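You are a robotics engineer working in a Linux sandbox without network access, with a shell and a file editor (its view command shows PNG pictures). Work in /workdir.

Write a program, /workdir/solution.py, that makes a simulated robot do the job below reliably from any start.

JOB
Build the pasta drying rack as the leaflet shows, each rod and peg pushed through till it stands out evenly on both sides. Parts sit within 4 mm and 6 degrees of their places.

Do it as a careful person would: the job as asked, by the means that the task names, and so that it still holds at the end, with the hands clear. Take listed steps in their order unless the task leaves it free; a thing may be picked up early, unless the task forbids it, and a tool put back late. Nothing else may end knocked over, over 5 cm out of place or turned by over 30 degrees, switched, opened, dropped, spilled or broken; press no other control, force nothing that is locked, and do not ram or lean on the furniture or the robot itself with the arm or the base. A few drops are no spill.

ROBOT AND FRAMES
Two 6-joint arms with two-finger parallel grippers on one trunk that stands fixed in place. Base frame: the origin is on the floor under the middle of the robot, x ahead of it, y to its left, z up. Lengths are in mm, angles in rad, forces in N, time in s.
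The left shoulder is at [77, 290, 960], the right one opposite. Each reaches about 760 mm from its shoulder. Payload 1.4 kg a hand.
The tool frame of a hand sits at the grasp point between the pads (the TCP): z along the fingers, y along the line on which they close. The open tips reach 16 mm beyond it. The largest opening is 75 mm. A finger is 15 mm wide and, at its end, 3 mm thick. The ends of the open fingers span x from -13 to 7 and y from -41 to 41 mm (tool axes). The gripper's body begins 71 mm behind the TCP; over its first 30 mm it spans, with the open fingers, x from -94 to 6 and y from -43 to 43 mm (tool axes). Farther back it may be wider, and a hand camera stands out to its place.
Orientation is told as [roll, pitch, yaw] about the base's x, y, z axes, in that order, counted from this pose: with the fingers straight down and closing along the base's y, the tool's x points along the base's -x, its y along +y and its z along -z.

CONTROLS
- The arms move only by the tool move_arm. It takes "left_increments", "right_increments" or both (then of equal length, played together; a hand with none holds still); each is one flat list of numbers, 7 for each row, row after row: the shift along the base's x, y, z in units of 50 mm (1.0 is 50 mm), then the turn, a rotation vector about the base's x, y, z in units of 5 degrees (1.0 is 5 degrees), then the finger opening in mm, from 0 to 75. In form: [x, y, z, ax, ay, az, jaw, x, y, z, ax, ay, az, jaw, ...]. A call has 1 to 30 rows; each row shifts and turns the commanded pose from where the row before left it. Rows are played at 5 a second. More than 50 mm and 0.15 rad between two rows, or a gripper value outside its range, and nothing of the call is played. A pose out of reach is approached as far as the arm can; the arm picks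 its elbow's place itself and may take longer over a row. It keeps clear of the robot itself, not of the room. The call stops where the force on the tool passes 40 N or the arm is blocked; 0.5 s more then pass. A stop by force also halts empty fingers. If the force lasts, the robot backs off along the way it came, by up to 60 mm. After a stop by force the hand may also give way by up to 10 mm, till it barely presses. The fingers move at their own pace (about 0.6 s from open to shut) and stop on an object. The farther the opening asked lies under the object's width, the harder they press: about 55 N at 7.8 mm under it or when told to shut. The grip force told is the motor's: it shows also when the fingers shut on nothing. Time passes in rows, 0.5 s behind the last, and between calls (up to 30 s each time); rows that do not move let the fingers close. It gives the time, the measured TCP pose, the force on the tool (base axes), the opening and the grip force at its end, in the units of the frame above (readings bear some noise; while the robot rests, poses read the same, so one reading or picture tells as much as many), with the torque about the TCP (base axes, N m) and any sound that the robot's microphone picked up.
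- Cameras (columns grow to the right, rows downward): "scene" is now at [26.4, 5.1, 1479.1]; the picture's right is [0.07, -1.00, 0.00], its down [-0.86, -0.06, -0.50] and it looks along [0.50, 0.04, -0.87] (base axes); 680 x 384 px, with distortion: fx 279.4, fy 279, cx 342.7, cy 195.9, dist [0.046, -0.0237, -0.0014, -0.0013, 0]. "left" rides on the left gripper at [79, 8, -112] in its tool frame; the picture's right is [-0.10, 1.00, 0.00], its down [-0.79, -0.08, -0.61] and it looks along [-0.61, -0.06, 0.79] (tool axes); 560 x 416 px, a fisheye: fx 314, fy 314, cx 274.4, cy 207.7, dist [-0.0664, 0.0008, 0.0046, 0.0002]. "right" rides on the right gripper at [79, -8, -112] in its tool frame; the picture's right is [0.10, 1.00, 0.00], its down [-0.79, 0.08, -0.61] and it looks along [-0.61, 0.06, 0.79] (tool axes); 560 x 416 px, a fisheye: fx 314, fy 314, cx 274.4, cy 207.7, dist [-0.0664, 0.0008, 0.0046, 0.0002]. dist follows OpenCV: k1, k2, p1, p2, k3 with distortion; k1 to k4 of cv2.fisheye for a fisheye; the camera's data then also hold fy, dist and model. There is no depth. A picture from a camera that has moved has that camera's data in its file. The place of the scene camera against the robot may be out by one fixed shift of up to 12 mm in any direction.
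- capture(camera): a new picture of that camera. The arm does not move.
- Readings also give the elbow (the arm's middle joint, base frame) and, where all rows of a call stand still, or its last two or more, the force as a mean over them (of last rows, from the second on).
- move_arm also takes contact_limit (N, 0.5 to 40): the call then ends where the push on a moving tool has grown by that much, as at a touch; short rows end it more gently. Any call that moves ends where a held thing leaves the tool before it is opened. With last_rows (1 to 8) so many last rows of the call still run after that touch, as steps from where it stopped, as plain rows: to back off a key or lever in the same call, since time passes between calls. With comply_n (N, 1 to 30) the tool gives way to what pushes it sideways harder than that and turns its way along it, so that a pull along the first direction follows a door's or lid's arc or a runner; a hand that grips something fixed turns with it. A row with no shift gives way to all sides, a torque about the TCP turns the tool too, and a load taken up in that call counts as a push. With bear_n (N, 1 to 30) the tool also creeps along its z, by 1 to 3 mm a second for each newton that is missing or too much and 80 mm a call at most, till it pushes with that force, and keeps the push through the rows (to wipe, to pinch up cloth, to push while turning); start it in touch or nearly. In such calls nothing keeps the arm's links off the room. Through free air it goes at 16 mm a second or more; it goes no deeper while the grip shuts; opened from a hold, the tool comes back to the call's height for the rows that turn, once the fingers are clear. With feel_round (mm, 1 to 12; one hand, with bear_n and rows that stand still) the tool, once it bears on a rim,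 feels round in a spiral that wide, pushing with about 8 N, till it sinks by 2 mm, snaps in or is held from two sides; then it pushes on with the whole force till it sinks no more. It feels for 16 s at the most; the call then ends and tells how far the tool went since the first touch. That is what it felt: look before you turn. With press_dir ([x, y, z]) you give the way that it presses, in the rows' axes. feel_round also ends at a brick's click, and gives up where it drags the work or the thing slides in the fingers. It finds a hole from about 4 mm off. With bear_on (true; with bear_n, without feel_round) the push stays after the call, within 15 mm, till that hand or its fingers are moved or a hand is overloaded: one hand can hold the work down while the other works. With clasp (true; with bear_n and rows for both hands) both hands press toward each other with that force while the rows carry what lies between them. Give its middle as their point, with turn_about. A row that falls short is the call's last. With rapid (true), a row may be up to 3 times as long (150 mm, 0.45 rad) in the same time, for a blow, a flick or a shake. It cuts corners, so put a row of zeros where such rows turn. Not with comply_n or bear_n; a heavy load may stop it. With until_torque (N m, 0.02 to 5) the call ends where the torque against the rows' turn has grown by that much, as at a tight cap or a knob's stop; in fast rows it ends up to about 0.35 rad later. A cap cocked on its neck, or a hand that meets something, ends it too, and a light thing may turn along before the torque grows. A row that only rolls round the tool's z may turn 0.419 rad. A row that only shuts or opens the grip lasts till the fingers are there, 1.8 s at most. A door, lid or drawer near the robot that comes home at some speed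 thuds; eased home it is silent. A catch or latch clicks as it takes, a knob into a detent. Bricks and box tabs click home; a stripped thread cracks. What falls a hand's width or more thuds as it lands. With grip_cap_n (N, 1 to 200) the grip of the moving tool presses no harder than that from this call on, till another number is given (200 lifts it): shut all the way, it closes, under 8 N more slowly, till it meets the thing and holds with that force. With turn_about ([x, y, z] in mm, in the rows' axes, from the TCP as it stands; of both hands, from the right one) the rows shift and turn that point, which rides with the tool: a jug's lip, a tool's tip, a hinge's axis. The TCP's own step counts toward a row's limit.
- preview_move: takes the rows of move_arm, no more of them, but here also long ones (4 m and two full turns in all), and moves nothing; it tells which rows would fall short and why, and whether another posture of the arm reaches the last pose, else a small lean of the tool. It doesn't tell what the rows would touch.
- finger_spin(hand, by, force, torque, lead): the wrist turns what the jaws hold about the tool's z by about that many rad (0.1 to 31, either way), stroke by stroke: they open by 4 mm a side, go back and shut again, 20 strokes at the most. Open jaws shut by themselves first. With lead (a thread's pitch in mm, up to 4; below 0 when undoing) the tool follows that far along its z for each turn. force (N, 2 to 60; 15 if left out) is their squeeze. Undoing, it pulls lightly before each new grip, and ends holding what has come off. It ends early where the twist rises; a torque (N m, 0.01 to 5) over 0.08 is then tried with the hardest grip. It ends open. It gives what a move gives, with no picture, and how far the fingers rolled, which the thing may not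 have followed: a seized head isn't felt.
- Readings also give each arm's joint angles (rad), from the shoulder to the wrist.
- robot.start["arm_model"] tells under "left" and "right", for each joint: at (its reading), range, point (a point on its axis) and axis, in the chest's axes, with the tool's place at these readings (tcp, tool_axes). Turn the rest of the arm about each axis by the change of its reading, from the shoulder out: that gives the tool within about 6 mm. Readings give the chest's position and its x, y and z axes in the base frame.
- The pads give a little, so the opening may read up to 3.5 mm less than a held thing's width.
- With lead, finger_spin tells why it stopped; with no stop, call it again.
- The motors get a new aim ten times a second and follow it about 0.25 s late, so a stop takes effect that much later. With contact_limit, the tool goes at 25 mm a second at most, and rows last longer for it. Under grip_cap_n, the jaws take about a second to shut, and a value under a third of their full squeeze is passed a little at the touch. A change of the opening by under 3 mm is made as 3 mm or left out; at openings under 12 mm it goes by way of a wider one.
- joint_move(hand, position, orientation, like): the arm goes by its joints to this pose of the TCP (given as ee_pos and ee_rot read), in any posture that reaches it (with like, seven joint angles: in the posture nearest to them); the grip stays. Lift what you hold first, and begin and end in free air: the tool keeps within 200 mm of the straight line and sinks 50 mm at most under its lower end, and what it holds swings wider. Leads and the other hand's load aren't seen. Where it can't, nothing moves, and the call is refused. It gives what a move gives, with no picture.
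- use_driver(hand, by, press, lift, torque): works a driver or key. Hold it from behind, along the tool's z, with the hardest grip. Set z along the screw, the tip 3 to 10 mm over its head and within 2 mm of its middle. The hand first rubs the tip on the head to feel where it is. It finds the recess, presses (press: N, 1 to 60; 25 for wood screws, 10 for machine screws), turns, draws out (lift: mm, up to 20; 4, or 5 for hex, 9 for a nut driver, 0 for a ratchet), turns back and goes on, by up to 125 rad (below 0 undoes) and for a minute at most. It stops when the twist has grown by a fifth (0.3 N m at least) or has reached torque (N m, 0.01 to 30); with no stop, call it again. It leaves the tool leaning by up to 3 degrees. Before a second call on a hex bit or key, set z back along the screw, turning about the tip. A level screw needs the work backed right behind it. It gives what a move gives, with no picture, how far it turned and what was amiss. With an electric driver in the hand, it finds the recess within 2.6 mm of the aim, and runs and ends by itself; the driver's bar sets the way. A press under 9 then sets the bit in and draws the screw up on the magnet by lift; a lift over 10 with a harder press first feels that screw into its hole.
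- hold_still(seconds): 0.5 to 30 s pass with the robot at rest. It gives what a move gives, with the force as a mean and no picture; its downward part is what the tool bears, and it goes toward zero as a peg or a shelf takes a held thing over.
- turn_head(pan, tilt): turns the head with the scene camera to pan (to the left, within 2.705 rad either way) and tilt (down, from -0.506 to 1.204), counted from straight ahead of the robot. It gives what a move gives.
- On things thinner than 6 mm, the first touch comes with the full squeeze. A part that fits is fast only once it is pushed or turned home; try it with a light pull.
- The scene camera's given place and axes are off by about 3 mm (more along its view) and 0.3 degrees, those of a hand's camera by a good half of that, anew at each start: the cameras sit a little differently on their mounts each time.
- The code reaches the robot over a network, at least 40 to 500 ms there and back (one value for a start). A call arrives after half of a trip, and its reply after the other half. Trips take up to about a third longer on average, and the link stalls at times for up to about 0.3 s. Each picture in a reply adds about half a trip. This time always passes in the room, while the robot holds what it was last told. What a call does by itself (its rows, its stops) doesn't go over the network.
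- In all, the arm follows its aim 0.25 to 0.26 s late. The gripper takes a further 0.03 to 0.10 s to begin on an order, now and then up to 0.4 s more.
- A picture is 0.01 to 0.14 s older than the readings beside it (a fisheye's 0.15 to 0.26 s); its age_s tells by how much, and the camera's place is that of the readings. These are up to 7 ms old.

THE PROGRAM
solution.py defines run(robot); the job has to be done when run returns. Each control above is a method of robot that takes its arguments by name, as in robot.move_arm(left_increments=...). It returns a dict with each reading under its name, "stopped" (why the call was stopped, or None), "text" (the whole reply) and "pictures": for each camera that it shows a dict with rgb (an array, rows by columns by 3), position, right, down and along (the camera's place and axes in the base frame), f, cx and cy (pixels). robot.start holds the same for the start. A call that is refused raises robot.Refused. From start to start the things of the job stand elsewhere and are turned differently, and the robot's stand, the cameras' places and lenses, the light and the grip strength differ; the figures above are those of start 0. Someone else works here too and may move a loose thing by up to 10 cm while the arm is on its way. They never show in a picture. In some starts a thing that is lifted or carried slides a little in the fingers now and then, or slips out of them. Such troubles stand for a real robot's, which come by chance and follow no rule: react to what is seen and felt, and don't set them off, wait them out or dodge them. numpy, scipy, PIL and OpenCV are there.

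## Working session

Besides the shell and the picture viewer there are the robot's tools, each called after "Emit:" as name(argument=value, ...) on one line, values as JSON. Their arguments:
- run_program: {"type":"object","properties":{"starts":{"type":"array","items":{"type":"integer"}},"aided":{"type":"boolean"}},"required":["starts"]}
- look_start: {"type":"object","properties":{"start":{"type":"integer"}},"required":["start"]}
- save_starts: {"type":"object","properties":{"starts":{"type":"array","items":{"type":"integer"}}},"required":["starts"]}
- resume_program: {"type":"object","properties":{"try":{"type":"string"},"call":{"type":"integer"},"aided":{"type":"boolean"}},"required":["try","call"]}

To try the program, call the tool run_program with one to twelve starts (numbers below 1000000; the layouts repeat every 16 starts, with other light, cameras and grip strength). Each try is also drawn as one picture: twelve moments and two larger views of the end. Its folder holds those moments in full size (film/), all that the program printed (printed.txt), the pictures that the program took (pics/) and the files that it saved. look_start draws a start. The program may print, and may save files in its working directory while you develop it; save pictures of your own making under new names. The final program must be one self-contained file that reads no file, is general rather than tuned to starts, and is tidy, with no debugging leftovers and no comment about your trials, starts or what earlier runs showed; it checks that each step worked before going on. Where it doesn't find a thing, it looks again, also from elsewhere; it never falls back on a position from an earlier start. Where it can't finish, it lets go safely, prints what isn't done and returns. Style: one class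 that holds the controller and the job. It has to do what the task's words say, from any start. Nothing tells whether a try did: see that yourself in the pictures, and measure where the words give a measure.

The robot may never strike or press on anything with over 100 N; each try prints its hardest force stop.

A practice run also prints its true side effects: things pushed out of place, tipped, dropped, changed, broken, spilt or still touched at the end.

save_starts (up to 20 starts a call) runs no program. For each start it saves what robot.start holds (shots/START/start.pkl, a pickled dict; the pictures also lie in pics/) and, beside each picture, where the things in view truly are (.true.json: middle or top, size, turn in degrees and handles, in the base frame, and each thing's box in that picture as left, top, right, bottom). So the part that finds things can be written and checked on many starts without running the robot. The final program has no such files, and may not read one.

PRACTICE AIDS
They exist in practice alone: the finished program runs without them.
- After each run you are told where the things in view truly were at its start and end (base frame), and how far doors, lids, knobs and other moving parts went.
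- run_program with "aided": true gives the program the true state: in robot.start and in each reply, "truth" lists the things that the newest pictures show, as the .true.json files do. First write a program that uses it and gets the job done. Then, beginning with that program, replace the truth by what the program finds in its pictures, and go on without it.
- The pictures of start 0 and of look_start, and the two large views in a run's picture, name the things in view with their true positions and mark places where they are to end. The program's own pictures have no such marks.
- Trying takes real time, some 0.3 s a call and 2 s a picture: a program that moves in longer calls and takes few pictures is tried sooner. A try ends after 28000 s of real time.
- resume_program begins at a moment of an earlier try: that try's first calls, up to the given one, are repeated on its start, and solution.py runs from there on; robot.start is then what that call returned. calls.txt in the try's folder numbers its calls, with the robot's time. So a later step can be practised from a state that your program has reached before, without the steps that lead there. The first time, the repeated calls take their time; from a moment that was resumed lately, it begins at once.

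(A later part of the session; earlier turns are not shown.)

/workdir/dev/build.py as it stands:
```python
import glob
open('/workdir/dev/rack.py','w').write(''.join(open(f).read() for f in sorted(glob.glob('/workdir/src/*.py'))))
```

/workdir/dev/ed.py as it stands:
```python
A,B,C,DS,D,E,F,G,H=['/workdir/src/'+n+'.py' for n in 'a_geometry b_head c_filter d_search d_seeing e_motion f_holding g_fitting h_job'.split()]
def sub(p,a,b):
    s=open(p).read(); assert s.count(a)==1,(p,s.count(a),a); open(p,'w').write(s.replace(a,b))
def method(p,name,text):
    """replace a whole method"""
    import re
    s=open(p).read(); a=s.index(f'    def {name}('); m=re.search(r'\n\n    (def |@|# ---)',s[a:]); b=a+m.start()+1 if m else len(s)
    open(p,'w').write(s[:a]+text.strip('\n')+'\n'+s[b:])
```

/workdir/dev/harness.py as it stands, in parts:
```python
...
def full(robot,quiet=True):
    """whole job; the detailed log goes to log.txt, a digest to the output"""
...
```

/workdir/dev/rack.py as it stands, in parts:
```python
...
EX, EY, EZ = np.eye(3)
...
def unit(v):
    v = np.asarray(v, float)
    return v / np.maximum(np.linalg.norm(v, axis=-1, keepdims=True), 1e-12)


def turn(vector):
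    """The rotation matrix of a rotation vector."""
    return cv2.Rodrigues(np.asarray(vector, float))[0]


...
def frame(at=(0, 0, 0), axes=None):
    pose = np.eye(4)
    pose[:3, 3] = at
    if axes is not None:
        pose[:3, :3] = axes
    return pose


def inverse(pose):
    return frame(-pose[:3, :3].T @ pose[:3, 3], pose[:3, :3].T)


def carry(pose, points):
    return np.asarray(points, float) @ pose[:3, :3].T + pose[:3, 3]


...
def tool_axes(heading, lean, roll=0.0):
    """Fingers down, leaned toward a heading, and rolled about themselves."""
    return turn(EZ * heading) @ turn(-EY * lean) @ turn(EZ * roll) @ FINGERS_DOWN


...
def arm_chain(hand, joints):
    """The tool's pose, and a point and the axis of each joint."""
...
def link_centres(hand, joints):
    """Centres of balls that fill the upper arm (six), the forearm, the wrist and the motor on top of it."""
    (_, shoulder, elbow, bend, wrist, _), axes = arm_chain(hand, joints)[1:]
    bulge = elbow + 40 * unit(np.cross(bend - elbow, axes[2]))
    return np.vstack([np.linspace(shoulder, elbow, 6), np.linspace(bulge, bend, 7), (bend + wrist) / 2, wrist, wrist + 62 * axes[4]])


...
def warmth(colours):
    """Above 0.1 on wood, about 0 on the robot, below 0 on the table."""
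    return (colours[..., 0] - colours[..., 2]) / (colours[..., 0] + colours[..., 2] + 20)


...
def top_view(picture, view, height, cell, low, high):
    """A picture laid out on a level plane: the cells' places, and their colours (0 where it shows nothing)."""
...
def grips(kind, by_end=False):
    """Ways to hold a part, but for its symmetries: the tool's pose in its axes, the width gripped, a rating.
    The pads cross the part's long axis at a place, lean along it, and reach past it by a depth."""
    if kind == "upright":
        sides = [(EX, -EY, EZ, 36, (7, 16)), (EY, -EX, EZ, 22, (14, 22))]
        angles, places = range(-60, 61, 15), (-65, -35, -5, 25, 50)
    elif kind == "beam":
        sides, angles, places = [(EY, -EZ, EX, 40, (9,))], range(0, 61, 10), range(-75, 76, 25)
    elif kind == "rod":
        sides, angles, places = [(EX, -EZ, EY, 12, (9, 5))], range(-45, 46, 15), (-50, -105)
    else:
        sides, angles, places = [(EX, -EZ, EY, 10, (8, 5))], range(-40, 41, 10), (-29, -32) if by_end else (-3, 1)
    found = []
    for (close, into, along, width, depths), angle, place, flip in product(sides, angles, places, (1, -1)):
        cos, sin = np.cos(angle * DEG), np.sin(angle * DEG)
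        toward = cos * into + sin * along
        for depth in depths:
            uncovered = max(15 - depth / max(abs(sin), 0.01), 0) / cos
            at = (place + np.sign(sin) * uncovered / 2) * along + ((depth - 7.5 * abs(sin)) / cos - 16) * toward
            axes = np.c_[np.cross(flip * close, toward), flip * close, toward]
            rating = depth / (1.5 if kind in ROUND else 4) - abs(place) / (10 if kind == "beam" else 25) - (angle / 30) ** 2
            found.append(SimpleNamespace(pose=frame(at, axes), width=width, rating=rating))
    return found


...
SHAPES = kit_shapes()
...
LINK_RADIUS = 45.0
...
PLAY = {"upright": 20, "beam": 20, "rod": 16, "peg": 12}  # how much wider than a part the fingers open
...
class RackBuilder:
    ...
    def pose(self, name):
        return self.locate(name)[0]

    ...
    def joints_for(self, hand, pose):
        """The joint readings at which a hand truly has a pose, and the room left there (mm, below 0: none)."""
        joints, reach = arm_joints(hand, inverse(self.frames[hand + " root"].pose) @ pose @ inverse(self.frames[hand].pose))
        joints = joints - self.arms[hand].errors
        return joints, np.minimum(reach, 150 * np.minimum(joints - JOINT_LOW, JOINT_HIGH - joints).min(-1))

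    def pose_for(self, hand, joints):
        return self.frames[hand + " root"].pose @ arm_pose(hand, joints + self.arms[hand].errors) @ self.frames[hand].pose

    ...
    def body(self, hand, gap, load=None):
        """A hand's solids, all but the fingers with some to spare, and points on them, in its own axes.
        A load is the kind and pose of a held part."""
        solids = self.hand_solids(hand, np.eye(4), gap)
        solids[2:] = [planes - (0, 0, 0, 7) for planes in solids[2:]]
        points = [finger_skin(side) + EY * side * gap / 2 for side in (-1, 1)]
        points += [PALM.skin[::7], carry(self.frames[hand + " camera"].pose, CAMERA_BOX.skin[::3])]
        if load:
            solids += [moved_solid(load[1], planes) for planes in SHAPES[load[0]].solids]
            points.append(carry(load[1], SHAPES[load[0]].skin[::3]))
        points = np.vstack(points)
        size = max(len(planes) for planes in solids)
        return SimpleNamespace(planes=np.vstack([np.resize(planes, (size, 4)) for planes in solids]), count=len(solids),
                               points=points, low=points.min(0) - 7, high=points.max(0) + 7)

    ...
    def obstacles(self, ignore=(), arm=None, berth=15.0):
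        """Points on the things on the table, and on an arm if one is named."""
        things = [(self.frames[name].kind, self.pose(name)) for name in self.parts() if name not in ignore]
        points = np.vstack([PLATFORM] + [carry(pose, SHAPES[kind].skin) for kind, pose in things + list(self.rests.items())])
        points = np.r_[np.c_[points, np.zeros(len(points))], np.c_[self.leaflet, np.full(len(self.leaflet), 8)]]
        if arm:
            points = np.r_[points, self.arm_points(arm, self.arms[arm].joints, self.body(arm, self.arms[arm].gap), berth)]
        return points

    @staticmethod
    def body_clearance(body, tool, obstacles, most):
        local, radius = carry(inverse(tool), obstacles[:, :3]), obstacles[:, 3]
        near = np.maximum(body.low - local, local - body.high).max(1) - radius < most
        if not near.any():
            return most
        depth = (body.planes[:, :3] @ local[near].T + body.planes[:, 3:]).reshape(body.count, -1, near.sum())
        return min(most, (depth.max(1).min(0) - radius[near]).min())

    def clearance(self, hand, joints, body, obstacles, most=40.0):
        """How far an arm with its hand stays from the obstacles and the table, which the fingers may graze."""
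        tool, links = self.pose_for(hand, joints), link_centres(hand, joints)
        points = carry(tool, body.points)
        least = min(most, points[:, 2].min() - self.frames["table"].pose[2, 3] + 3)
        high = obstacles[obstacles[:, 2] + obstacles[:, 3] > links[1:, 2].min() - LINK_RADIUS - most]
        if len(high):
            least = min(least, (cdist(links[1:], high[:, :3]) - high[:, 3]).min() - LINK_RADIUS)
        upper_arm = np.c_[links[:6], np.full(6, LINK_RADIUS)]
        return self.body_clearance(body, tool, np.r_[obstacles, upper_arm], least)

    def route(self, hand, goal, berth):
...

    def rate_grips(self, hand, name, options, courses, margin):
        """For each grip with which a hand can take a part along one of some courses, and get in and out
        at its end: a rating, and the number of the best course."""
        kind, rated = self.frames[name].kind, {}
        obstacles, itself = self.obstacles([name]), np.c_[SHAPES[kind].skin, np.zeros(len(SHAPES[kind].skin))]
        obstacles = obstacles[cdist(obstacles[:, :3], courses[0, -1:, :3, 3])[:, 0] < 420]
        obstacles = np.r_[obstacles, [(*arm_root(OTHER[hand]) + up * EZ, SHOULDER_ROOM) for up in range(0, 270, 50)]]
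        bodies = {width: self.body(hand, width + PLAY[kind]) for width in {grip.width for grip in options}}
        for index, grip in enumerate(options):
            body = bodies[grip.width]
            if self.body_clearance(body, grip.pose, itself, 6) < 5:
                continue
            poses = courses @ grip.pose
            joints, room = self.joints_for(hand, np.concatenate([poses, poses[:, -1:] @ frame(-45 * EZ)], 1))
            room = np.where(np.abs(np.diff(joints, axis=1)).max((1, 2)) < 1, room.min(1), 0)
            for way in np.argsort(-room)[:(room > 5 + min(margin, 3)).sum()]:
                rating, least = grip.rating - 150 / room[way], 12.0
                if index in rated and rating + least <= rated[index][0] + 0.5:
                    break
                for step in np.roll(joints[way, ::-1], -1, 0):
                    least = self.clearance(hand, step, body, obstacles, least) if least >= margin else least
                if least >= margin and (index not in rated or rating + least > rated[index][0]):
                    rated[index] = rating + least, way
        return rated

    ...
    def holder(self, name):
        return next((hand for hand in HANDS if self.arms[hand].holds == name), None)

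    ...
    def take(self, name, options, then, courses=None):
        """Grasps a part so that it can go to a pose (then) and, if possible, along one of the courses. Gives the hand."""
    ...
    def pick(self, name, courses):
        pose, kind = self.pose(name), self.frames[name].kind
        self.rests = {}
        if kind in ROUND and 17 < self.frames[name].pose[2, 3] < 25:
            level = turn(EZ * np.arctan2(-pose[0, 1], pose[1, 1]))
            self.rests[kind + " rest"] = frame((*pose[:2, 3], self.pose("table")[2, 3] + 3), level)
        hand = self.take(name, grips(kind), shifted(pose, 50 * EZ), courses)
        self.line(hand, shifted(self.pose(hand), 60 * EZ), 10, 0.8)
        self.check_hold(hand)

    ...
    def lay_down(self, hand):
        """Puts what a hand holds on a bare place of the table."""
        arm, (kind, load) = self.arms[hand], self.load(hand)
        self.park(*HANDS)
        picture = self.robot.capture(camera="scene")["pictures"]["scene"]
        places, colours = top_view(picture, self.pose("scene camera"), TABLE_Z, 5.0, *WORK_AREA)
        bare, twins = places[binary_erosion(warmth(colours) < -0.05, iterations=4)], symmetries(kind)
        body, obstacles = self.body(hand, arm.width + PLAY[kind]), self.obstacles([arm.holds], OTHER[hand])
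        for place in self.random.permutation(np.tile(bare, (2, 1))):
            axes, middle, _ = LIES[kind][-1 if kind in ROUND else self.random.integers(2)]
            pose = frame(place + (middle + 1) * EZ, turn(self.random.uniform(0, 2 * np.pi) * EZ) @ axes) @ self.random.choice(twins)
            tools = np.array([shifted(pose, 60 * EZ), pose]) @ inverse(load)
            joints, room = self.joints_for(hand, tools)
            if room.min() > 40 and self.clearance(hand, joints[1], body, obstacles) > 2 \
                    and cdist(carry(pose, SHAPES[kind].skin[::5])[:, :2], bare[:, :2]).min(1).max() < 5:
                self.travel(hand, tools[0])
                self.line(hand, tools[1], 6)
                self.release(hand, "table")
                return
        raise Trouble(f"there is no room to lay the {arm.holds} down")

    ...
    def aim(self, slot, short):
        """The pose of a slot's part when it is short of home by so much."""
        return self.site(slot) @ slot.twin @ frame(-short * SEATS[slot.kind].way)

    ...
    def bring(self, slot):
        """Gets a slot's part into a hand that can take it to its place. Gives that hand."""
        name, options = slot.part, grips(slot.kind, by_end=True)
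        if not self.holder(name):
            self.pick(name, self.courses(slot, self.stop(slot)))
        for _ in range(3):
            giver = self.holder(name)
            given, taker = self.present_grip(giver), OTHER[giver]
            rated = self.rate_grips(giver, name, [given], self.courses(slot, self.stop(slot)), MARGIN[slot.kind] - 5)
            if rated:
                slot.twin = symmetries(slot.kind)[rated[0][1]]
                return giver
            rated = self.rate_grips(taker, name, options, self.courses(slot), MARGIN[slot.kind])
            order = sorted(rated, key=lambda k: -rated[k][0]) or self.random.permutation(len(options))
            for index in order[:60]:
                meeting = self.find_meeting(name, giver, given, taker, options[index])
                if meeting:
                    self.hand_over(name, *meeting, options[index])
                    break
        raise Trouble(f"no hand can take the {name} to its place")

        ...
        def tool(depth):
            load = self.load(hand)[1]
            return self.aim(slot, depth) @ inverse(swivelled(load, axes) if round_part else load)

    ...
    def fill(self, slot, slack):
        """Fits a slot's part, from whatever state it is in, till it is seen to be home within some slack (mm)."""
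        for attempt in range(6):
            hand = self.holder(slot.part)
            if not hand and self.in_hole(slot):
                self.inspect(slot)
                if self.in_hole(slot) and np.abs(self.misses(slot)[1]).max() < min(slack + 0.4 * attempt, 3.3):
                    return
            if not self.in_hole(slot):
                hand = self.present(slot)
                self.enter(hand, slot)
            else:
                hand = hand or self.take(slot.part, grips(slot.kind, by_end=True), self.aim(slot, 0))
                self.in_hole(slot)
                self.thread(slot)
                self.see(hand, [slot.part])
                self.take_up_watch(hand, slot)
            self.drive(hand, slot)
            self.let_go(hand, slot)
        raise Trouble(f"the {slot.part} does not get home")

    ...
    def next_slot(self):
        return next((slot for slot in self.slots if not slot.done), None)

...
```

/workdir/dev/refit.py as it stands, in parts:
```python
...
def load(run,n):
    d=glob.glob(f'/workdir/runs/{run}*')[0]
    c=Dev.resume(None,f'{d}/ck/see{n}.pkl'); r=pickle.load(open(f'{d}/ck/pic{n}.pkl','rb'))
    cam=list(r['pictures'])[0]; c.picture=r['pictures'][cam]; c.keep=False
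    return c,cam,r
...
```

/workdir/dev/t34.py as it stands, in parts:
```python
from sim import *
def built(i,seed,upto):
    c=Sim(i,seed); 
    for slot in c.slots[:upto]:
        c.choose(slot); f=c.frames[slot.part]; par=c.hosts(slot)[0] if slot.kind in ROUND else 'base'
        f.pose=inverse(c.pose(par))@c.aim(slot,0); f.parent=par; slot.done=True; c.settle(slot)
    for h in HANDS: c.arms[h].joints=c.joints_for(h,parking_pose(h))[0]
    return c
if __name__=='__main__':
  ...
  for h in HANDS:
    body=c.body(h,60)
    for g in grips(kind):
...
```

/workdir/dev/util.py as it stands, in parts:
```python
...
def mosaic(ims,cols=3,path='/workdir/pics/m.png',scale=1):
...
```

```bash
cd /workdir/dev && cat refit.py; cat > t35.py <<'EOF'
from refit import *
c,_,_=load('028_start38',121); c.note=lambda *w:None; sl=c.next_slot(); name=sl.part
print(c.holder(name),c.frames[name].parent,[(h,a.holds,a.width) for h,a in c.arms.items()])
g=SimpleNamespace(pose=inverse(c.pose(name))@c.pose('right')); print(g.pose)
pic=json.load(open('/workdir/runs/028_start38/pics/154_scene.json')); print(pic.keys())
pic['rgb']=cv2.imread('/workdir/runs/028_start38/pics/154_scene.png')[:,:,::-1].copy()
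places, colours = top_view(pic, c.pose("scene camera"), TABLE_Z, 5.0, *WORK_AREA)
b=binary_erosion(warmth(colours) < -0.05, iterations=4); print(b.sum())
im=colours.astype('u1').copy(); im[b]=(0,255,0)
mosaic([pic['rgb'],cv2.resize(im[::-1,::-1].copy(),None,fx=2,fy=2)],2)
EOF
python t35.py; sed -n 40,50p ../runs/028_start38/log.txt | cut -c1-200
```

```text
"""python refit.py RUN N [wanted,..] [zoom cx cy half]: redo a see offline"""
from harness import *
import sys
def load(run,n):
    d=glob.glob(f'/workdir/runs/{run}*')[0]
    c=Dev.resume(None,f'{d}/ck/see{n}.pkl'); r=pickle.load(open(f'{d}/ck/pic{n}.pkl','rb'))
    cam=list(r['pictures'])[0]; c.picture=r['pictures'][cam]; c.keep=False
    return c,cam,r
if __name__=='__main__':
    os.chdir('/tmp')
    c,cam,r=load(sys.argv[1],int(sys.argv[2])); W=sys.argv[3].split(',') if len(sys.argv)>3 else []
    pic=c.picture; e=c.expected_edges(cam,pic,c.parts()); z=4
    a=overlay(c,cam,pic,z,(e,np.ones(len(e.pixels),bool),None))
    before={n:c.pose(n) for n in W}
    print(c.see(cam,W,fresh=False),{k:np.round(v,2) for k,v in c.fits.items() if v.length>20})
    for n in W: print(n,offset(inverse(before[n])@c.pose(n))*(1,1,1,57,57,57))
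    c.fit_picture(cam,pic,c.parts()); b=overlay(c,cam,pic,z)
    u,v=project(pic,carry(inverse(c.pose(cam+' camera')),c.pose(W[0])[:3,3])); u,v=(559-u)*z,(415-v)*z; H=int(sys.argv[4])*z if len(sys.argv)>4 else 90*z
    u,v=int(np.clip(u,H,560*z-H)),int(np.clip(v,H,416*z-H))
    mosaic([x[v-H:v+H,u-H:u+H] for x in (a,b)],2)
left left [('left', 'upright 0', 36), ('right', None, 22)]
[[ 0.5  -0.   -0.86 17.37]
 [-0.01 -1.   -0.    0.38]
 [-0.86  0.01 -0.5  59.27]
 [ 0.    0.    0.    1.  ]]
dict_keys(['position', 'right', 'down', 'along', 'f', 'cx', 'cy', 'fy', 'dist', 'model', 'age_s'])
18038
[104] DONE upright 1 t=193 real=137
[104] tip upright 0 [ -74.33 -403.55   -8.94] [ 54.29 -88.66 -88.2 ] [0.83 0.91 1.01]
[111] grasp upright 0 25 [ 0.01  1.26 -0.85]
[112] grasp upright 0 0 [ 1.13 -0.74  0.54]
[113] closed upright 0 35.4
[121] grasp upright 0 25 [-0.09 -0.15  0.37]
[122] grasp upright 0 0 [-0.19  0.16 -0.31]
[123] closed upright 0 21.3
Trouble: no hand can take the upright 0 to its place.
[126] tip upright 0 [ 104.03 -111.37  166.34] [-67.99 -35.64 -11.6 ] [6.34 1.8  2.38]
Trouble: no hand can take the upright 0 to its place.
```

View /workdir/pics/m.png

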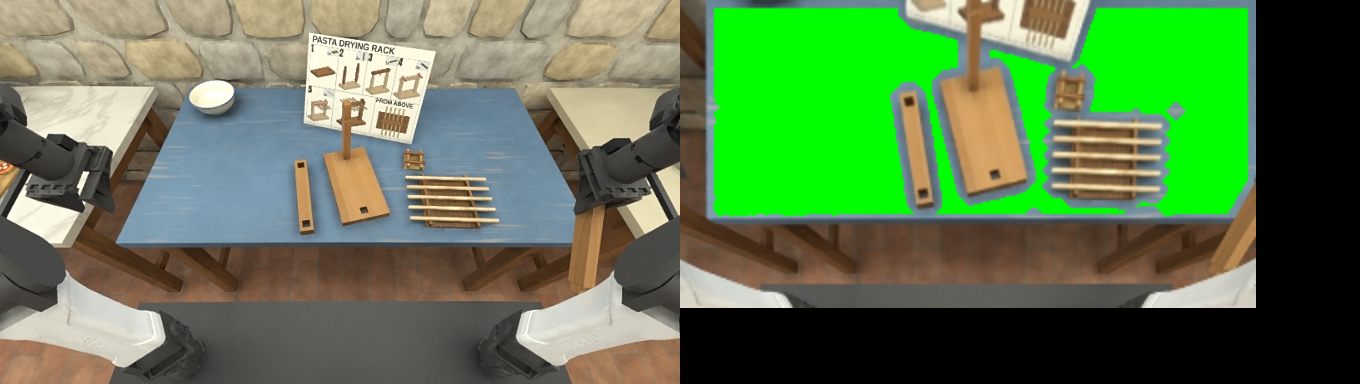

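```bash
cd /workdir/dev && python - <<'EOF'
from ed import *
sub(F,'''        obstacles, itself = self.obstacles([name]), np.c_[SHAPES[kind].skin, np.zeros(len(SHAPES[kind].skin))]
''','''        obstacles = self.obstacles([name])
''')
sub(F,'''            body = bodies[grip.width]
            if self.body_clearance(body, grip.pose, itself, 6) < 5:
                continue
            poses = courses @ grip.pose
''','''            body, poses = bodies[grip.width], courses @ grip.pose
''')
sub(F,'''    def rate_grips(self''','''    def grip_options(self, kind, by_end):
        """The grips that keep the gripper's body off the part. The more troubles a step had, the more chance rates them."""
        options, skin = grips(kind, by_end), np.c_[SHAPES[kind].skin, np.zeros(len(SHAPES[kind].skin))]
        bodies = {width: self.body("left", width + PLAY[kind]) for width in {grip.width for grip in options}}
        for grip in options:
            grip.rating += self.random.normal(0, self.next_slot().troubles)
        return [grip for grip in options if self.body_clearance(bodies[grip.width], grip.pose, skin, 6) > 4.5]

    def rate_grips(self''')
sub(F,"self.take(name, grips(kind), shifted","self.take(name, self.grip_options(kind, False), shifted")
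sub(G,"name, options = slot.part, grips(slot.kind, by_end=True)","name, options = slot.part, self.grip_options(slot.kind, True)")
sub(G,"self.take(slot.part, grips(slot.kind, by_end=True), self.aim(slot, 0))","self.take(slot.part, self.grip_options(slot.kind, True), self.aim(slot, 0))")
sub(A,'''        sides, angles, places = [(EY, -EZ, EX, 40, (9,))], range(0, 61, 10), range(-75, 76, 25)
''','''        sides = [(EY, -EZ, EX, 40, (9,)), (EZ, EY, EX, 28, (16,))]
        angles, places = range(-60, 61, 10), range(-75, 76, 25)
''')
sub(F,'''        for place in self.random.permutation(np.tile(bare, (2, 1))):
''','''        for place, need in zip(self.random.choice(bare, 30000), np.linspace(45, 5, 30000)):
''')
sub(F,"if room.min() > 40 and self.clearance(hand, joints[1]","if room.min() > need and self.clearance(hand, joints[1]")
EOF
python build.py; export OMP_NUM_THREADS=1 OPENBLAS_NUM_THREADS=1; timeout 400 python -m cProfile -o /tmp/prof sim.py 0 9 -v; python -c "
import pstats; pstats.Stats('/tmp/prof').sort_stats('cumtime').print_stats(32)" | cut -c1-150 | tail -33
```

```text
   1 grasp left upright 1 36 [ -0.  11. -11.] [ 0.   -0.87  0.5 ]
   1 HANDOVER upright 1
   1 grasp right upright 1 22 [-6.  0. 50.] [-1.  0.  0.]
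   4 done upright 1
   8 grasp left upright 0 36 [ -0.  11. -11.] [ 0.   -0.87  0.5 ]
   8 HANDOVER upright 0
   9 grasp right upright 0 22 [-5.  0. 49.] [-0.97 -0.   -0.26]
  13 done upright 0
  17 grasp left beam 40 [6. 0. 8.] [-0.64 -0.   -0.77]
  17 HANDOVER beam
  18 grasp right beam 28 [50. -1.  0.] [0.17 0.98 0.  ]
  22 done beam
  24 grasp right peg 0 10 [ 0. -3. 13.] [ 0.    0.34 -0.94]
  56 grasp right peg 0 10 [ -0. -34.   9.] [ 0.    0.17 -0.98]
  59 done peg 0
  62 grasp right peg 1 10 [ 0.  1. 13.] [-0.   -0.34 -0.94]
  81 grasp right peg 1 10 [ -0. -32.   8.] [ 0.  0. -1.]
  86 done peg 1
  90 grasp right rod 0 12 [  -0. -107.    8.] [ 0.    0.26 -0.97]
  98 done rod 0
 101 grasp right rod 1 12 [  -0. -107.    8.] [ 0.    0.26 -0.97]
 107 done rod 1
 110 grasp right rod 2 12 [  -0. -107.    8.] [ 0.    0.26 -0.97]
 119 done rod 2
 121 grasp right rod 3 12 [  -0. -107.    8.] [ 0.    0.26 -0.97]
 125 done rod 3
 127 grasp right rod 4 12 [  -0. -105.    7.] [ 0.  0. -1.]
 139 done rod 4
 139 done peg 0
 139 done peg 1
 139 done rod 0
 139 done rod 1
 139 done rod 2
 139 done rod 3
 139 done rod 4
L9 s0 base [560. -60.] yaw -5 ok 140s HANDOVER upright 1 | HANDOVER upright 0 | HANDOVER beam
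        1    0.000    0.000  140.984  140.984 sim.py:1(<module>)
        1    0.000    0.000  139.541  139.541 sim.py:47(go)
        2    0.000    0.000  138.637   69.319 /workdir/dev/rack.py:1783(work_off)
       17    0.002    0.000  138.619    8.154 /workdir/dev/rack.py:1671(fill)
       10    0.002    0.000  122.247   12.225 /workdir/dev/rack.py:1596(present)
    50552   10.987    0.000  110.912    0.002 /workdir/dev/rack.py:1198(clearance)
       12    0.001    0.000   72.876    6.073 /workdir/dev/rack.py:1555(take_up_watch)
       13    0.001    0.000   72.762    5.597 /workdir/dev/rack.py:1085(sight)
       13    0.001    0.000   72.761    5.597 /workdir/dev/rack.py:1079(look)
       73    1.127    0.015   72.547    0.994 /workdir/dev/rack.py:1209(route)
       13    0.678    0.052   66.488    5.114 /workdir/dev/rack.py:1052(find_view)
     5328    1.034    0.000   63.481    0.012 /workdir/dev/rack.py:1216(free)
    53824   16.659    0.000   49.240    0.001 /workdir/dev/rack.py:1189(body_clearance)
       59    0.020    0.000   42.588    0.722 /workdir/dev/rack.py:1254(travel)
       12    0.003    0.000   40.277    3.356 /workdir/dev/rack.py:1343(take)
       10    0.003    0.000   37.178    3.718 /workdir/dev/rack.py:1575(bring)
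       10    0.005    0.000   32.982    3.298 /workdir/dev/rack.py:1363(pick)
       64    0.552    0.009   27.502    0.430 /workdir/dev/rack.py:1290(rate_grips)
   692359   25.615    0.000   25.615    0.000 {method 'reduce' of 'numpy.ufunc' objects}
    51342    2.197    0.000   23.306    0.000 /workdir/dev/rack.py:143(link_centres)
   117235    0.242    0.000   22.392    0.000 {method 'max' of 'numpy.ndarray' objects}
   113182    9.238    0.000   21.448    0.000 /workdir/dev/rack.py:125(arm_chain)
    57409    0.668    0.000   13.393    0.000 /workdir/dev/rack.py:1105(pose_for)
    57409    0.205    0.000   12.725    0.000 /workdir/dev/rack.py:139(arm_pose)
   881267    1.183    0.000   10.773    0.000 /workdir/dev/rack.py:63(turn)
   881267    9.295    0.000    9.295    0.000 {Rodrigues}
       15    0.001    0.000    8.820    0.588 sim.py:27(grasp)
       15    0.003    0.000    8.802    0.587 /workdir/dev/rack.py:1383(grasp)
```

```bash
cd /workdir/dev && python - <<'EOF'
from ed import *
sub(A,'''    bulge = elbow + 40 * unit(np.cross(bend - elbow, axes[2]))
    return np.vstack([np.linspace(shoulder, elbow, 6), np.linspace(bulge, bend, 7), (bend + wrist) / 2, wrist, wrist + 62 * axes[4]])
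''','''    bulge, shares = elbow + 40 * turn(-np.pi / 2 * axes[2]) @ unit(bend - elbow), np.arange(7.0)[:, None]
    return np.vstack([shoulder + shares[:6] / 5 * (elbow - shoulder), bulge + shares / 6 * (bend - bulge),
                      (bend + wrist) / 2, wrist, wrist + 62 * axes[4]])
''')
sub(E,'''        local, radius = carry(inverse(tool), obstacles[:, :3]), obstacles[:, 3]
        near = np.maximum(body.low - local, local - body.high).max(1) - radius < most
        if not near.any():
            return most
        depth = (body.planes[:, :3] @ local[near].T + body.planes[:, 3:]).reshape(body.count, -1, near.sum())
''','''        into, radius = inverse(tool), obstacles[:, 3]
        local = into[:3, :3] @ obstacles[:, :3].T + into[:3, 3:]
        near = np.maximum(body.low - local, local - body.high).max(0) - radius < most
        if not near.any():
            return most
        depth = (body.planes[:, :3] @ local[:, near] + body.planes[:, 3:]).reshape(body.count, -1, near.sum())
''')
sub(E,"points=points, low=points.min(0) - 7, high=points.max(0) + 7)","points=points, low=points.min(0)[:, None] - 7, high=points.max(0)[:, None] + 7)")
sub(E,'''        points = carry(tool, body.points)
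        least = min(most, points[:, 2].min() - self.frames["table"].pose[2, 3] + 3)
        high = obstacles[obstacles[:, 2] + obstacles[:, 3] > links[1:, 2].min() - LINK_RADIUS - most]
        if len(high):
            least = min(least, (cdist(links[1:], high[:, :3]) - high[:, 3]).min() - LINK_RADIUS)
        upper_arm = np.c_[links[:6], np.full(6, LINK_RADIUS)]
        return self.body_clearance(body, tool, np.r_[obstacles, upper_arm], least)
''','''        least = min(most, (body.points @ tool[2, :3]).min() + tool[2, 3] - self.frames["table"].pose[2, 3] + 3)
        least = self.body_clearance(body, tool, np.column_stack([links[:6], np.full(6, LINK_RADIUS)]), least)
        least = self.body_clearance(body, tool, obstacles, least)
        low, high = links[1:].min(0)[:, None], links[1:].max(0)[:, None]
        near = obstacles[np.maximum(low - obstacles.T[:3], obstacles.T[:3] - high).max(0) - obstacles[:, 3] < LINK_RADIUS + least]
        return (cdist(links[1:], near[:, :3]) - near[:, 3] - LINK_RADIUS).min(initial=least)
''')
sub(E,'''        points = np.r_[np.c_[points, np.zeros(len(points))], np.c_[self.leaflet, np.full(len(self.leaflet), 8)]]
''','''        points = points[points[:, 2] > self.frames["table"].pose[2, 3] + 2]
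        points = np.r_[np.c_[points, np.zeros(len(points))], np.c_[self.leaflet, np.full(len(self.leaflet), 8)]]
''')
sub(E,'''berth)]
        return points
''','''berth)]
        return np.asfortranarray(points)
''')
EOF
python build.py; export OMP_NUM_THREADS=1 OPENBLAS_NUM_THREADS=1; cat > t36.py <<'EOF'
from t34 import *
import importlib.util
c=built(9,0,10); body=c.body('right',40); obs=c.obstacles(arm='left'); j=c.joints_for('right',frame((500,-250,1000),tool_axes(0,.5)))[0]
print(len(obs),len(body.planes),body.count)
for f in (lambda:c.clearance('right',j,body,obs,60),lambda:link_centres('right',j),lambda:c.pose_for('right',j),lambda:c.body_clearance(body,c.pose_for('right',j),obs,60)):
    t=time.time(); [f() for _ in range(300)]; print((time.time()-t)/.3,'ms')
sys.path.insert(0,'/workdir/src_027')
b,e,x=np.array(arm_chain('right',j)[1][[2,3]].tolist()+[arm_chain('right',j)[2][2].tolist()])
print(link_centres('right',j)[6], b+40*unit(np.cross(e-b,x)))
EOF
python t36.py
```

```text
7139 48 6
1.2657419840494792 ms
0.20086288452148438 ms
0.13168732325236004 ms
0.3574681282043457 ms
[ 182.94 -285.9  1240.3 ] [ 182.94 -285.9  1240.3 ]
```

```bash
cd /workdir/dev && export OMP_NUM_THREADS=1 OPENBLAS_NUM_THREADS=1; python sim.py 0 > /tmp/s0.txt 2>&1; cut -c1-600 /tmp/s0.txt
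```

```text
Still running in the background as job /tmp/bash_jobs.1000/caaa13daf99b (pid 5507).
```

```bash
cd /workdir && grep -v "see \(left\|right\)" runs/028_start36/log.txt | sed -n 1,75p | cut -c1-170
```

```text
[4] spots base 0 [np.float64(0.97)]
[4] spots beam 0 [np.float64(0.9)]
[4] spots upright 0 [np.float64(0.9), np.float64(0.82)]
[4] spots rod 0 [np.float64(0.9), np.float64(0.85), np.float64(0.84), np.float64(0.82), np.float64(0.81)]
[17] hints [(np.float64(0.89), array([ 652., -105.])), (np.float64(0.69), array([865., 588.])), (np.float64(0.66), array([500., 712.])), (np.float64(0.64), array([ 472., 
[19] spots peg 0 [np.float64(0.65), np.float64(0.6)]
[21] tip upright 0 [ 176.75 -398.47  -10.99] [ 61.55 -80.19 -80.16] [0.88 0.45 0.65]
[27] grasp upright 0 25 [ 2.46 -0.57 -0.31]
[28] grasp upright 0 0 [-0.2   0.85 -0.9 ]
[29] closed upright 0 35.6
[36] sight ['upright 0', 'base'] [] [0.56 0.56 0.34]
[39] sight ['upright 0', 'base'] [] [0.25 0.14 0.26]
[42] tip upright 0 [-2.26  2.41  5.93] [0.26 0.91 0.17] [0.6  0.2  0.32]
[45] tip upright 0 [-0.45  0.41 -2.23] [-0.25 -0.44 -0.15] [0.57 0.2  0.34]
[48] tip upright 0 [  1.43  -0.6  -11.51] [-0.19 -0.56 -0.24] [0.69 0.25 0.51]
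[51] tip upright 0 [  0.18  -0.33 -19.98] [-0.12 -0.32 -0.28] [0.35 0.18 0.41]
[51] drive -4.0 0.0 0.01522966294655248
[51] tip upright 0 [  0.18  -0.33 -19.98] [-0.12 -0.32 -0.28] [0.35 0.18 0.41]
[53] tip upright 0 [  0.18  -0.33 -19.98] [-0.12 -0.32 -0.28] [0.35 0.18 0.41]
[54] inspect upright 0 [] [  0.88 664.91   0.  ]
[55] inspect upright 0 [] [  0.79 564.06   0.  ]
[55] tip upright 0 [ -0.14  -0.33 -19.61] [-0.11  0.06 -0.62] [0.32 0.18 0.32]
[55] DONE upright 0 t=134 real=85
[55] tip upright 1 [129.52 265.07 -11.64] [76.56 56.37 56.19] [0.3  0.62 0.36]
[63] grasp upright 1 25 [-2.3   0.53 -4.41]
[64] grasp upright 1 0 [ 0.73 -1.59  0.88]
[65] closed upright 1 35.6
[73] grasp upright 1 25 [-1.03 -3.38 -0.19]
[74] grasp upright 1 0 [0.92 0.5  0.09]
[75] closed upright 1 35.6
[85] sight ['upright 1', 'base'] [] [0.28 0.63 0.33]
[87] sight ['upright 1', 'base'] [] [0.27 0.26 0.32]
[90] tip upright 1 [4.02 4.25 1.08] [ 0.52 -0.98 -0.  ] [0.29 0.3  0.33]
[93] tip upright 1 [-0.57 -1.3   0.21] [-0.32  0.1   0.42] [0.27 0.3  0.29]
[96] tip upright 1 [-0.02 -1.82  0.3 ] [-0.19  0.12  0.34] [0.26 0.29 0.26]
[99] tip upright 1 [-0.21 -0.91 -1.07] [-0.19  0.12 -0.06] [0.26 0.3  0.26]
[102] tip upright 1 [  0.13  -0.37 -11.91] [ 0.19 -0.14  0.11] [0.31 0.37 0.26]
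[105] tip upright 1 [ -0.25  -0.2  -18.98] [ 0.2  -0.15  0.06] [0.22 0.26 0.27]
[105] drive -4.0 0.0 1.0248842232278008
[105] tip upright 1 [ -0.25  -0.2  -18.98] [ 0.2  -0.15  0.06] [0.22 0.26 0.27]
[107] tip upright 1 [ -0.25  -0.2  -18.98] [ 0.2  -0.15  0.06] [0.22 0.26 0.27]
[108] inspect upright 1 [] [  0.83 726.93   0.  ]
[109] inspect upright 1 [] [  0.97 577.5    0.  ]
[109] tip upright 1 [ -0.14  -0.12 -18.79] [-0.01 -0.18 -0.33] [0.24 0.26 0.27]
[109] DONE upright 1 t=284 real=185
[109] tip beam [ 135.22   95.48 -245.26] [ 145.25  161.74 -245.74] [  0.12  -0.14 -17.2 ] [1.37 1.09 1.7 ] [1.28 0.62 0.27]
[115] grasp beam 25 [ 1.74 -0.67  1.37]
[116] grasp beam 0 [ 1.38 -1.35 -0.92]
[117] closed beam 39.6
[124] sight ['beam', 'upright 0'] [] [0.52 0.83 0.43]
[126] sight ['beam', 'upright 0'] [] [0.15 0.41 0.24]
[128] sight ['beam', 'upright 1'] [] [0.22 0.42 0.25]
[131] tip beam [0.94 0.59 2.66] [ 0.94 -0.02  3.77] [0.73 0.28 0.15] [0.38 0.45 0.29] [0.28 0.63 0.24]
[134] tip beam [-0.05 -0.27 -2.23] [-0.05  0.11 -2.44] [ 0.09 -0.05 -0.1 ] [0.44 0.46 0.27] [0.28 0.67 0.22]
[137] tip beam [ -0.28  -0.45 -11.46] [ -0.28  -1.52 -12.08] [-0.06 -0.16  0.27] [1.43 1.07 0.34] [0.49 1.31 0.24]
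[140] tip beam [ -0.03   0.25 -28.53] [ -0.03  -0.14 -28.72] [ 0.04 -0.05  0.1 ] [0.35 0.31 0.36] [0.2  0.37 0.26]
[140] drive 26.818800552353572 0.0 25.37369178146982
[143] tip beam [ -1.25   2.81 -43.74] [ -1.23   0.26 -45.1 ] [-0.05 -0.35  0.65] [1.47 0.5  0.37] [0.33 0.27 0.15]
[143] drive 10.68684589073491 -1.011576139618627 9.577409002021774
[146] tip beam [ -0.25   0.59 -47.72] [ -0.22  -0.08 -51.2 ] [-0.3  -0.89  0.17] [0.32 0.25 0.35] [0.16 0.2  0.12]
[146] drive -4.0 -1.7881819617178218 4.539597611738761
[149] tip beam [ -0.25   0.47 -47.91] [ -0.2   -0.3  -52.38] [-0.78 -1.15  0.19] [0.32 0.27 0.35] [0.15 0.18 0.18]
[149] drive -3.999999999999999 4.1895363664993095 3.85657385881476
[152] tip beam [ -0.23   0.37 -49.76] [ -0.23  -0.52 -50.29] [ 0.02 -0.14  0.23] [0.31 0.24 0.34] [0.16 0.19 0.12]
[155] tip beam [ -0.32   0.66 -53.45] [ -0.32  -0.37 -54.38] [-0.73 -0.24  0.26] [0.33 0.29 0.38] [0.14 0.17 0.1 ]
[155] drive -4.0 0.0 0.08134449838092639
[155] tip beam [ -0.32   0.66 -53.45] [ -0.32  -0.37 -54.38] [-0.73 -0.24  0.26] [0.33 0.29 0.38] [0.14 0.17 0.1 ]
[157] tip beam [ -0.32   0.66 -53.45] [ -0.32  -0.37 -54.38] [-0.73 -0.24  0.26] [0.33 0.29 0.38] [0.14 0.17 0.1 ]
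[158] inspect beam [] [  0.95 576.79   0.  ]
[159] inspect beam [] [  0.97 541.72   0.  ]
[159] tip beam [ -0.2   -0.1  -54.29] [ -0.2   -0.1  -54.65] [-0.52 -0.09 -0.  ] [0.31 0.23 0.38] [0.15 0.2  0.2 ]
[159] DONE beam t=384 real=258
[159] tip peg 0 [  15.18 -150.18 -206.16] [ 0.13  0.01 -9.03] [1.88 1.08 0.77]
[167] grasp peg 0 25 [-0.68 -2.12 -0.81]
[168] grasp peg 0 0 [ 0.28  0.47 -0.29]
```

```bash
cd /workdir && grep -v "see \(left\|right\)" runs/028_start36/log.txt | sed -n 76,215p | cut -c1-150 | uniq; cat /tmp/s0.txt | cut -c1-500
```

```text
[169] closed peg 0 8.6
[175] sight ['peg 0', 'upright 0'] [] [0.42 1.41 0.96]
[177] sight ['peg 0', 'upright 0'] [] [0.34 0.91 0.55]
[179] sight ['peg 0', 'upright 0'] [] [0.29 0.84 0.5 ]
[182] tip peg 0 [ 0.21 -4.05  0.52] [ 0.02 -0.14 -0.29] [0.26 0.77 0.48]
[185] tip peg 0 [ 1.61 -0.44  1.07] [-0.2  -0.27 -0.15] [0.23 0.72 0.46]
[188] tip peg 0 [ 1.14 -0.05 -1.82] [ 0.07 -0.16 -0.45] [0.21 0.67 0.44]
[191] tip peg 0 [-0.37  2.78 -0.78] [-0.1   0.19  0.7 ] [0.2  0.64 0.44]
[194] tip peg 0 [-0.32 11.23  0.2 ] [-0.    0.39 -0.09] [0.22 0.72 0.7 ]
[196] tip peg 0 [ 0.42 11.19  0.84] [ 3.24  0.   -3.9 ] [0.22 0.72 0.7 ]
[197] inspect peg 0 [] [ 1.   40.91  9.74]
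[198] inspect peg 0 [] [  0.76 163.77  13.09]
[198] tip peg 0 [ 0.25 11.8   0.48] [ 4.25 -0.03 -4.01] [0.26 0.45 0.39]
[206] grasp peg 0 25 [ 3.71  0.   -0.21]
[207] grasp peg 0 0 [-1.85 -1.5   0.16]
[208] closed peg 0 8.2
[208] tip peg 0 [-1.42 11.73  0.31] [ 2.8  -0.02  0.09] [1.16 2.22 3.33]
[211] sight ['peg 0', 'upright 0'] [] [0.17 1.46 0.41]
[213] sight ['peg 0', 'upright 0'] [] [0.17 1.09 0.4 ]
[215] sight ['peg 0', 'upright 0'] [] [0.16 1.05 0.4 ]
[215] tip peg 0 [ 0.31 12.99 -0.29] [ 2.58 -0.27 -0.48] [0.16 1.05 0.4 ]
[220] tip peg 0 [-0.53 26.39 -0.61] [-0.82  0.36  0.37] [0.25 0.51 0.47]
[220] drive 16.504974287312958 0.0 19.60921101661158
[223] tip peg 0 [ 0.   32.55 -0.17] [-0.13 -0.14 -0.7 ] [0.22 0.54 0.64]
[223] drive 9.80460550830579 2.172965710509036 13.446456702500221
[226] tip peg 0 [ 0.22 34.31 -0.03] [ 0.34 -0.21 -1.58] [0.2  0.34 0.73]
[226] drive 0.0 4.722261546445138 11.692172449083579
[229] tip peg 0 [-0.29 33.57  1.01] [ 2.36 -0.07 -0.69] [0.2  0.51 0.52]
[233] tip peg 0 [-0.44 33.16  0.36] [ 1.03  0.79 -0.6 ] [0.18 0.46 0.68]
[233] drive 0.0 0.0 12.841297177729537
[237] tip peg 0 [-0.58 32.41  0.97] [ 2.57  0.23 -0.35] [0.18 0.19 0.48]
[240] tip peg 0 [-0.49 32.94  0.15] [ 1.4  0.5 -0.5] [0.21 0.22 0.64]
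[240] drive 0.0 0.0 13.06206717082351
[244] tip peg 0 [-0.64 32.86  0.96] [ 2.64  0.51 -0.24] [0.18 0.18 0.45]
[246] tip peg 0 [-0.65 32.86  0.95] [ 2.64 -0.02 -0.23] [0.18 0.18 0.45]
[247] inspect peg 0 [] [ 0.69 96.76 17.11]
[248] inspect peg 0 [] [  0.92 180.76  21.42]
[248] tip peg 0 [ 0.21 32.67  0.97] [ 2.61 -0.04 -2.04] [0.24 0.23 0.5 ]
[256] grasp peg 0 25 [ 0.12  0.36 -0.9 ]
[257] grasp peg 0 0 [-0.   -2.07  0.14]
[258] grasp peg 0 0 [-1.2   0.62  0.14]
[259] closed peg 0 8.2
[259] tip peg 0 [ 0.72 32.56  0.96] [ 2.33 -0.    0.42] [1.25 2.33 3.36]
Trouble: the right hand has no place to look from.
[260] tip peg 0 [-0.08 33.03  0.8 ] [2.03 0.   0.55] [0.31 0.24 0.75]
[264] tip peg 0 [-0.08 33.03  0.8 ] [2.03 0.   0.55] [0.31 0.24 0.75]
[265] inspect peg 0 [] [ 0.45 34.16  6.69]
[266] inspect peg 0 [] [ 0.43 25.43  1.49]
[269] inspect peg 0 [] [ 0.66 90.19 15.4 ]
[273] inspect peg 0 [] [  0.95 150.17  15.19]
[273] tip peg 0 [ 0.93 32.64  0.12] [ 0.73 -0.   -2.93] [0.28 0.27 0.47]
[281] grasp peg 0 25 [-2.79  5.33 -0.02]
[282] grasp peg 0 0 [ 2.62 -2.93 -0.06]
[283] grasp peg 0 0 [ 1.33 -2.18 -0.41]
[284] grasp peg 0 0 [ 0.1  -1.29 -0.32]
[285] closed peg 0 8.2
[285] tip peg 0 [-1.28 32.69  0.1 ] [ 0.62 -0.   -0.14] [1.16 2.28 3.3 ]
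Trouble: the right hand has no place to look from.
[286] tip peg 0 [-0.21 32.9   0.07] [ 0.16  0.   -0.93] [0.22 0.23 0.75]
[290] tip peg 0 [-0.21 32.9   0.07] [ 0.16  0.   -0.93] [0.22 0.23 0.75]
[291] inspect peg 0 [] [ 0.92 31.02  6.48]
[292] inspect peg 0 [] [ 0.35 26.81 -0.48]
[295] inspect peg 0 [] [  0.79 116.76  27.05]
[295] tip peg 0 [ 0.7  34.16 -0.05] [ 0.03  0.01 -2.34] [0.42 0.56 0.51]
[300] grasp peg 0 25 [-0.8   0.64 -0.42]
[301] grasp peg 0 0 [ 0.67 -1.43  0.34]
[302] closed peg 0 8.6
[302] tip peg 0 [-1.02 32.94  0.09] [ 0.49 -0.   -0.39] [1.13 2.27 3.28]
Trouble: the right hand has no place to look from.
[303] tip peg 0 [-0.34 32.88  0.05] [ 0.14  0.   -0.95] [0.26 0.23 0.76]
[307] tip peg 0 [-0.34 32.88  0.05] [ 0.14  0.   -0.95] [0.26 0.23 0.76]
[308] inspect peg 0 [] [ 0.87 30.87  6.5 ]
[309] inspect peg 0 [] [ 0.28 26.84 -3.84]
[313] inspect peg 0 [] [  0.7  115.58  -0.2 ]
[316] inspect peg 0 [] [ 0.84 84.63 10.1 ]
[316] tip peg 0 [ 0.63 33.17  0.06] [ 0.48 -0.   -2.41] [0.4  0.41 0.45]
[323] grasp peg 0 25 [-0.72  1.32 -2.15]
[324] grasp peg 0 0 [-1.23 -0.03  1.5 ]
[325] closed peg 0 8.2
[325] tip peg 0 [-0.65 32.7   0.1 ] [0.61 0.   0.79] [1.17 2.28 3.33]
Trouble: the right hand has no place to look from.
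[326] tip peg 0 [-0.88 33.19  0.22] [0.56 0.   0.76] [0.22 0.22 0.73]
[330] tip peg 0 [-0.88 33.19  0.22] [0.56 0.   0.76] [0.22 0.22 0.73]
[331] inspect peg 0 [] [ 0.8  32.58  7.23]
[332] inspect peg 0 [] [ 0.61 27.18  5.67]
[336] inspect peg 0 [] [ 0.86 70.72 21.38]
[336] tip peg 0 [ 0.41 34.75 -0.69] [-1.36  0.02 -1.77] [0.4  0.5  0.25]
[341] grasp peg 0 25 [-2.58  1.89 -2.25]
[342] grasp peg 0 0 [ 1.48 -3.13  1.57]
[343] grasp peg 0 0 [-0.5   2.53 -0.26]
[344] grasp peg 0 0 [-0.04 -2.73  0.42]
[345] grasp peg 0 0 [0.01 1.23 0.05]
[346] closed peg 0 8.6
[346] tip peg 0 [ 1.89 32.81 -0.59] [-0.9  -0.    0.52] [1.28 2.33 3.34]
Trouble: the right hand has no place to look from.
[347] tip peg 0 [ 0.32 33.21 -0.34] [-0.89 -0.01  0.89] [0.25 0.25 0.76]
[351] tip peg 0 [ 0.32 33.21 -0.34] [-0.89 -0.01  0.89] [0.25 0.25 0.76]
[352] inspect peg 0 [] [ 0.88 32.97  8.18]
[353] inspect peg 0 [] [ 0.31 28.32 -3.95]
[356] inspect peg 0 [] [ 0.78 95.61 18.37]
[356] tip peg 0 [ 1.12 33.06  0.95] [ 2.6  -0.04 -2.58] [0.45 0.58 0.51]
[363] grasp peg 0 25 [ 2.71 -2.88 -1.09]
[364] grasp peg 0 0 [-2.02 -1.58  0.21]
[365] closed peg 0 8.6
[365] tip peg 0 [-0.77 32.9   0.86] [ 2.54 -0.02 -0.24] [1.19 2.24 3.33]
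[369] sight ['peg 0', 'upright 0'] [] [0.21 0.21 0.49]
[369] tip peg 0 [-0.03 32.66  0.53] [ 2.45  0.02 -0.65] [0.21 0.21 0.49]
[374] tip peg 0 [ 0.46 43.84  0.52] [ 0.57  0.44 -1.  ] [0.23 0.25 0.44]
[374] drive 0.0 0.0 2.160111902347083
[377] tip peg 0 [-0.7  47.56  0.57] [ 0.91 -0.04  0.48] [0.22 0.22 0.55]
[377] drive 0.0 1.512078331642958 -1.557023133036246
[380] tip peg 0 [-1.12 47.71  0.33] [ 0.6  -0.29  0.83] [0.15 0.21 0.41]
[380] drive 0.0 0.42216213851758577 -1.7077680436204759
[383] tip peg 0 [-1.44 47.53  1.27] [ 1.15 -0.11  0.64] [0.18 0.22 0.85]
[383] drive 0.0 -0.7732754920167473 -1.534718822203267
[386] tip peg 0 [ 0.13 45.48  0.19] [ 0.59 -0.08 -0.58] [0.25 0.25 0.45]
[386] drive 0.0 -1.8475786675590342 0.5168561560843514
[386] tip peg 0 [ 0.13 45.48  0.19] [ 0.59 -0.08 -0.58] [0.25 0.25 0.45]
[388] tip peg 0 [ 0.13 45.48  0.19] [ 0.59 -0.   -0.58] [0.25 0.25 0.45]
[389] inspect peg 0 [] [ 0.94 50.06 14.68]
[390] inspect peg 0 [] [  0.46 181.64   7.19]
[390] tip peg 0 [-2.46 45.46 -1.14] [-1.64 -0.01  3.93] [0.28 0.31 0.48]
[390] DONE peg 0 t=948 real=569
[390] tip peg 1 [ 280.81 -154.19 -205.98] [-0.19 -0.02 -8.41] [1.58 2.09 1.36]
[399] grasp peg 1 25 [-0.95  1.08 -1.9 ]
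[400] grasp peg 1 0 [-1.67 -4.58 -0.81]
[401] grasp peg 1 0 [ 0.49 -2.43 -1.16]
[402] grasp peg 1 0 [ 0.14 -2.42 -0.99]
[403] grasp peg 1 0 [ 0.02 -0.28 -2.19]
[404] closed peg 1 8.9
[410] sight ['peg 1', 'upright 1'] [] [0.35 0.67 0.46]
[413] tip peg 1 [-0.28 -7.01  4.82] [-0.24  0.43  0.3 ] [0.13 0.46 0.41]
[416] tip peg 1 [ 1.17 -8.77 -3.1 ] [ 1.45 -0.2   0.12] [0.18 0.44 0.43]
[419] tip peg 1 [ 0.49 10.58  0.13] [-1.73  0.13 -0.47] [0.12 0.44 0.43]
[422] tip peg 1 [-0.69 14.59  0.43] [-0.12 -0.18 -0.03] [0.15 0.57 0.62]
[424] tip peg 1 [-1.12 14.54  1.63] [ 4.59 -0.    1.67] [0.15 0.57 0.62]
[425] inspect peg 1 [] [ 0.65 83.73  4.96]
[426] inspect peg 1 [] [ 1.   86.61 14.2 ]
[429] inspect peg 1 [] [ 1.   96.16 14.43]
[429] tip peg 1 [-0.5  14.26  0.6 ] [ 5.17 -0.01  2.08] [0.27 0.59 0.32]
L0 s0 base [559.  46.] yaw -5 ok 61s HANDOVER upright 1 | HANDOVER upright 0
```

```bash
cd /workdir/dev; cat /tmp/s0.txt | cut -c1-500; ps aux | grep sim.py | head -3; kill -INT $(pgrep -f "python sim.py"); sleep 2; tail -32 /tmp/s0.txt | cut -c1-160
```

```text
L0 s0 base [559.  46.] yaw -5 ok 61s HANDOVER upright 1 | HANDOVER upright 0
agent     5566  0.0  0.0   4320  2684 ?        S    20:23   0:00 grep sim.py
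L0 s0 base [559.  46.] yaw -5 ok 61s HANDOVER upright 1 | HANDOVER upright 0kill: usage: kill [-s sigspec | -n signum | -sigspec] pid | jobspec ... or kill -l [sigspec]
```

```bash
cd /workdir/dev; kill -INT 5509; sleep 3; tail -32 /tmp/s0.txt | cut -c1-160; ps aux | grep sim.py | head -3
```

```text
    self.fill(slot, slack[slot.kind])
    ~~~~~~~~~^^^^^^^^^^^^^^^^^^^^^^^^
  File "/workdir/dev/rack.py", line 1682, in fill
    hand = self.present(slot)
  File "/workdir/dev/rack.py", line 1605, in present
    self.take_up_watch(hand, slot)
    ~~~~~~~~~~~~~~~~~~^^^^^^^^^^^^
  File "/workdir/dev/rack.py", line 1563, in take_up_watch
    self.sight(OTHER[hand], [slot.part, host], tip, keep_off)
    ~~~~~~~~~~^^^^^^^^^^^^^^^^^^^^^^^^^^^^^^^^^^^^^^^^^^^^^^^
  File "/workdir/dev/rack.py", line 1090, in sight
    lost = self.look(hand, pair, point, keep_off)
  File "/workdir/dev/rack.py", line 1082, in look
    self.travel(hand, self.pose_for(hand, self.find_view(hand, pair, point, keep_off)))
                                          ~~~~~~~~~~~~~~^^^^^^^^^^^^^^^^^^^^^^^^^^^^^
  File "/workdir/dev/rack.py", line 1076, in find_view
    if self.route(hand, candidate, 15.0):
       ~~~~~~~~~~^^^^^^^^^^^^^^^^^^^^^^^
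  File "/workdir/dev/rack.py", line 1247, in route
    if leg not in checked and not free(nodes[leg[0]], nodes[leg[1]], margin):
                                  ~~~~^^^^^^^^^^^^^^^^^^^^^^^^^^^^^^^^^^^^^^
  File "/workdir/dev/rack.py", line 1223, in free
    room = self.clearance(hand, joints, body, obstacles, 60)
  File "/workdir/dev/rack.py", line 1206, in clearance
    least = self.body_clearance(body, tool, obstacles, least)
  File "/workdir/dev/rack.py", line 1198, in body_clearance
    depth = (body.planes[:, :3] @ local[:, near] + body.planes[:, 3:]).reshape(body.count, -1, near.sum())
                                                                                               ~~~~~~~~^^
    def _sum(a, axis=None, dtype=None, out=None, keepdims=False,
    
KeyboardInterrupt
agent     5595  0.0  0.0   4148  2556 ?        R    20:23   0:00 grep sim.py
```

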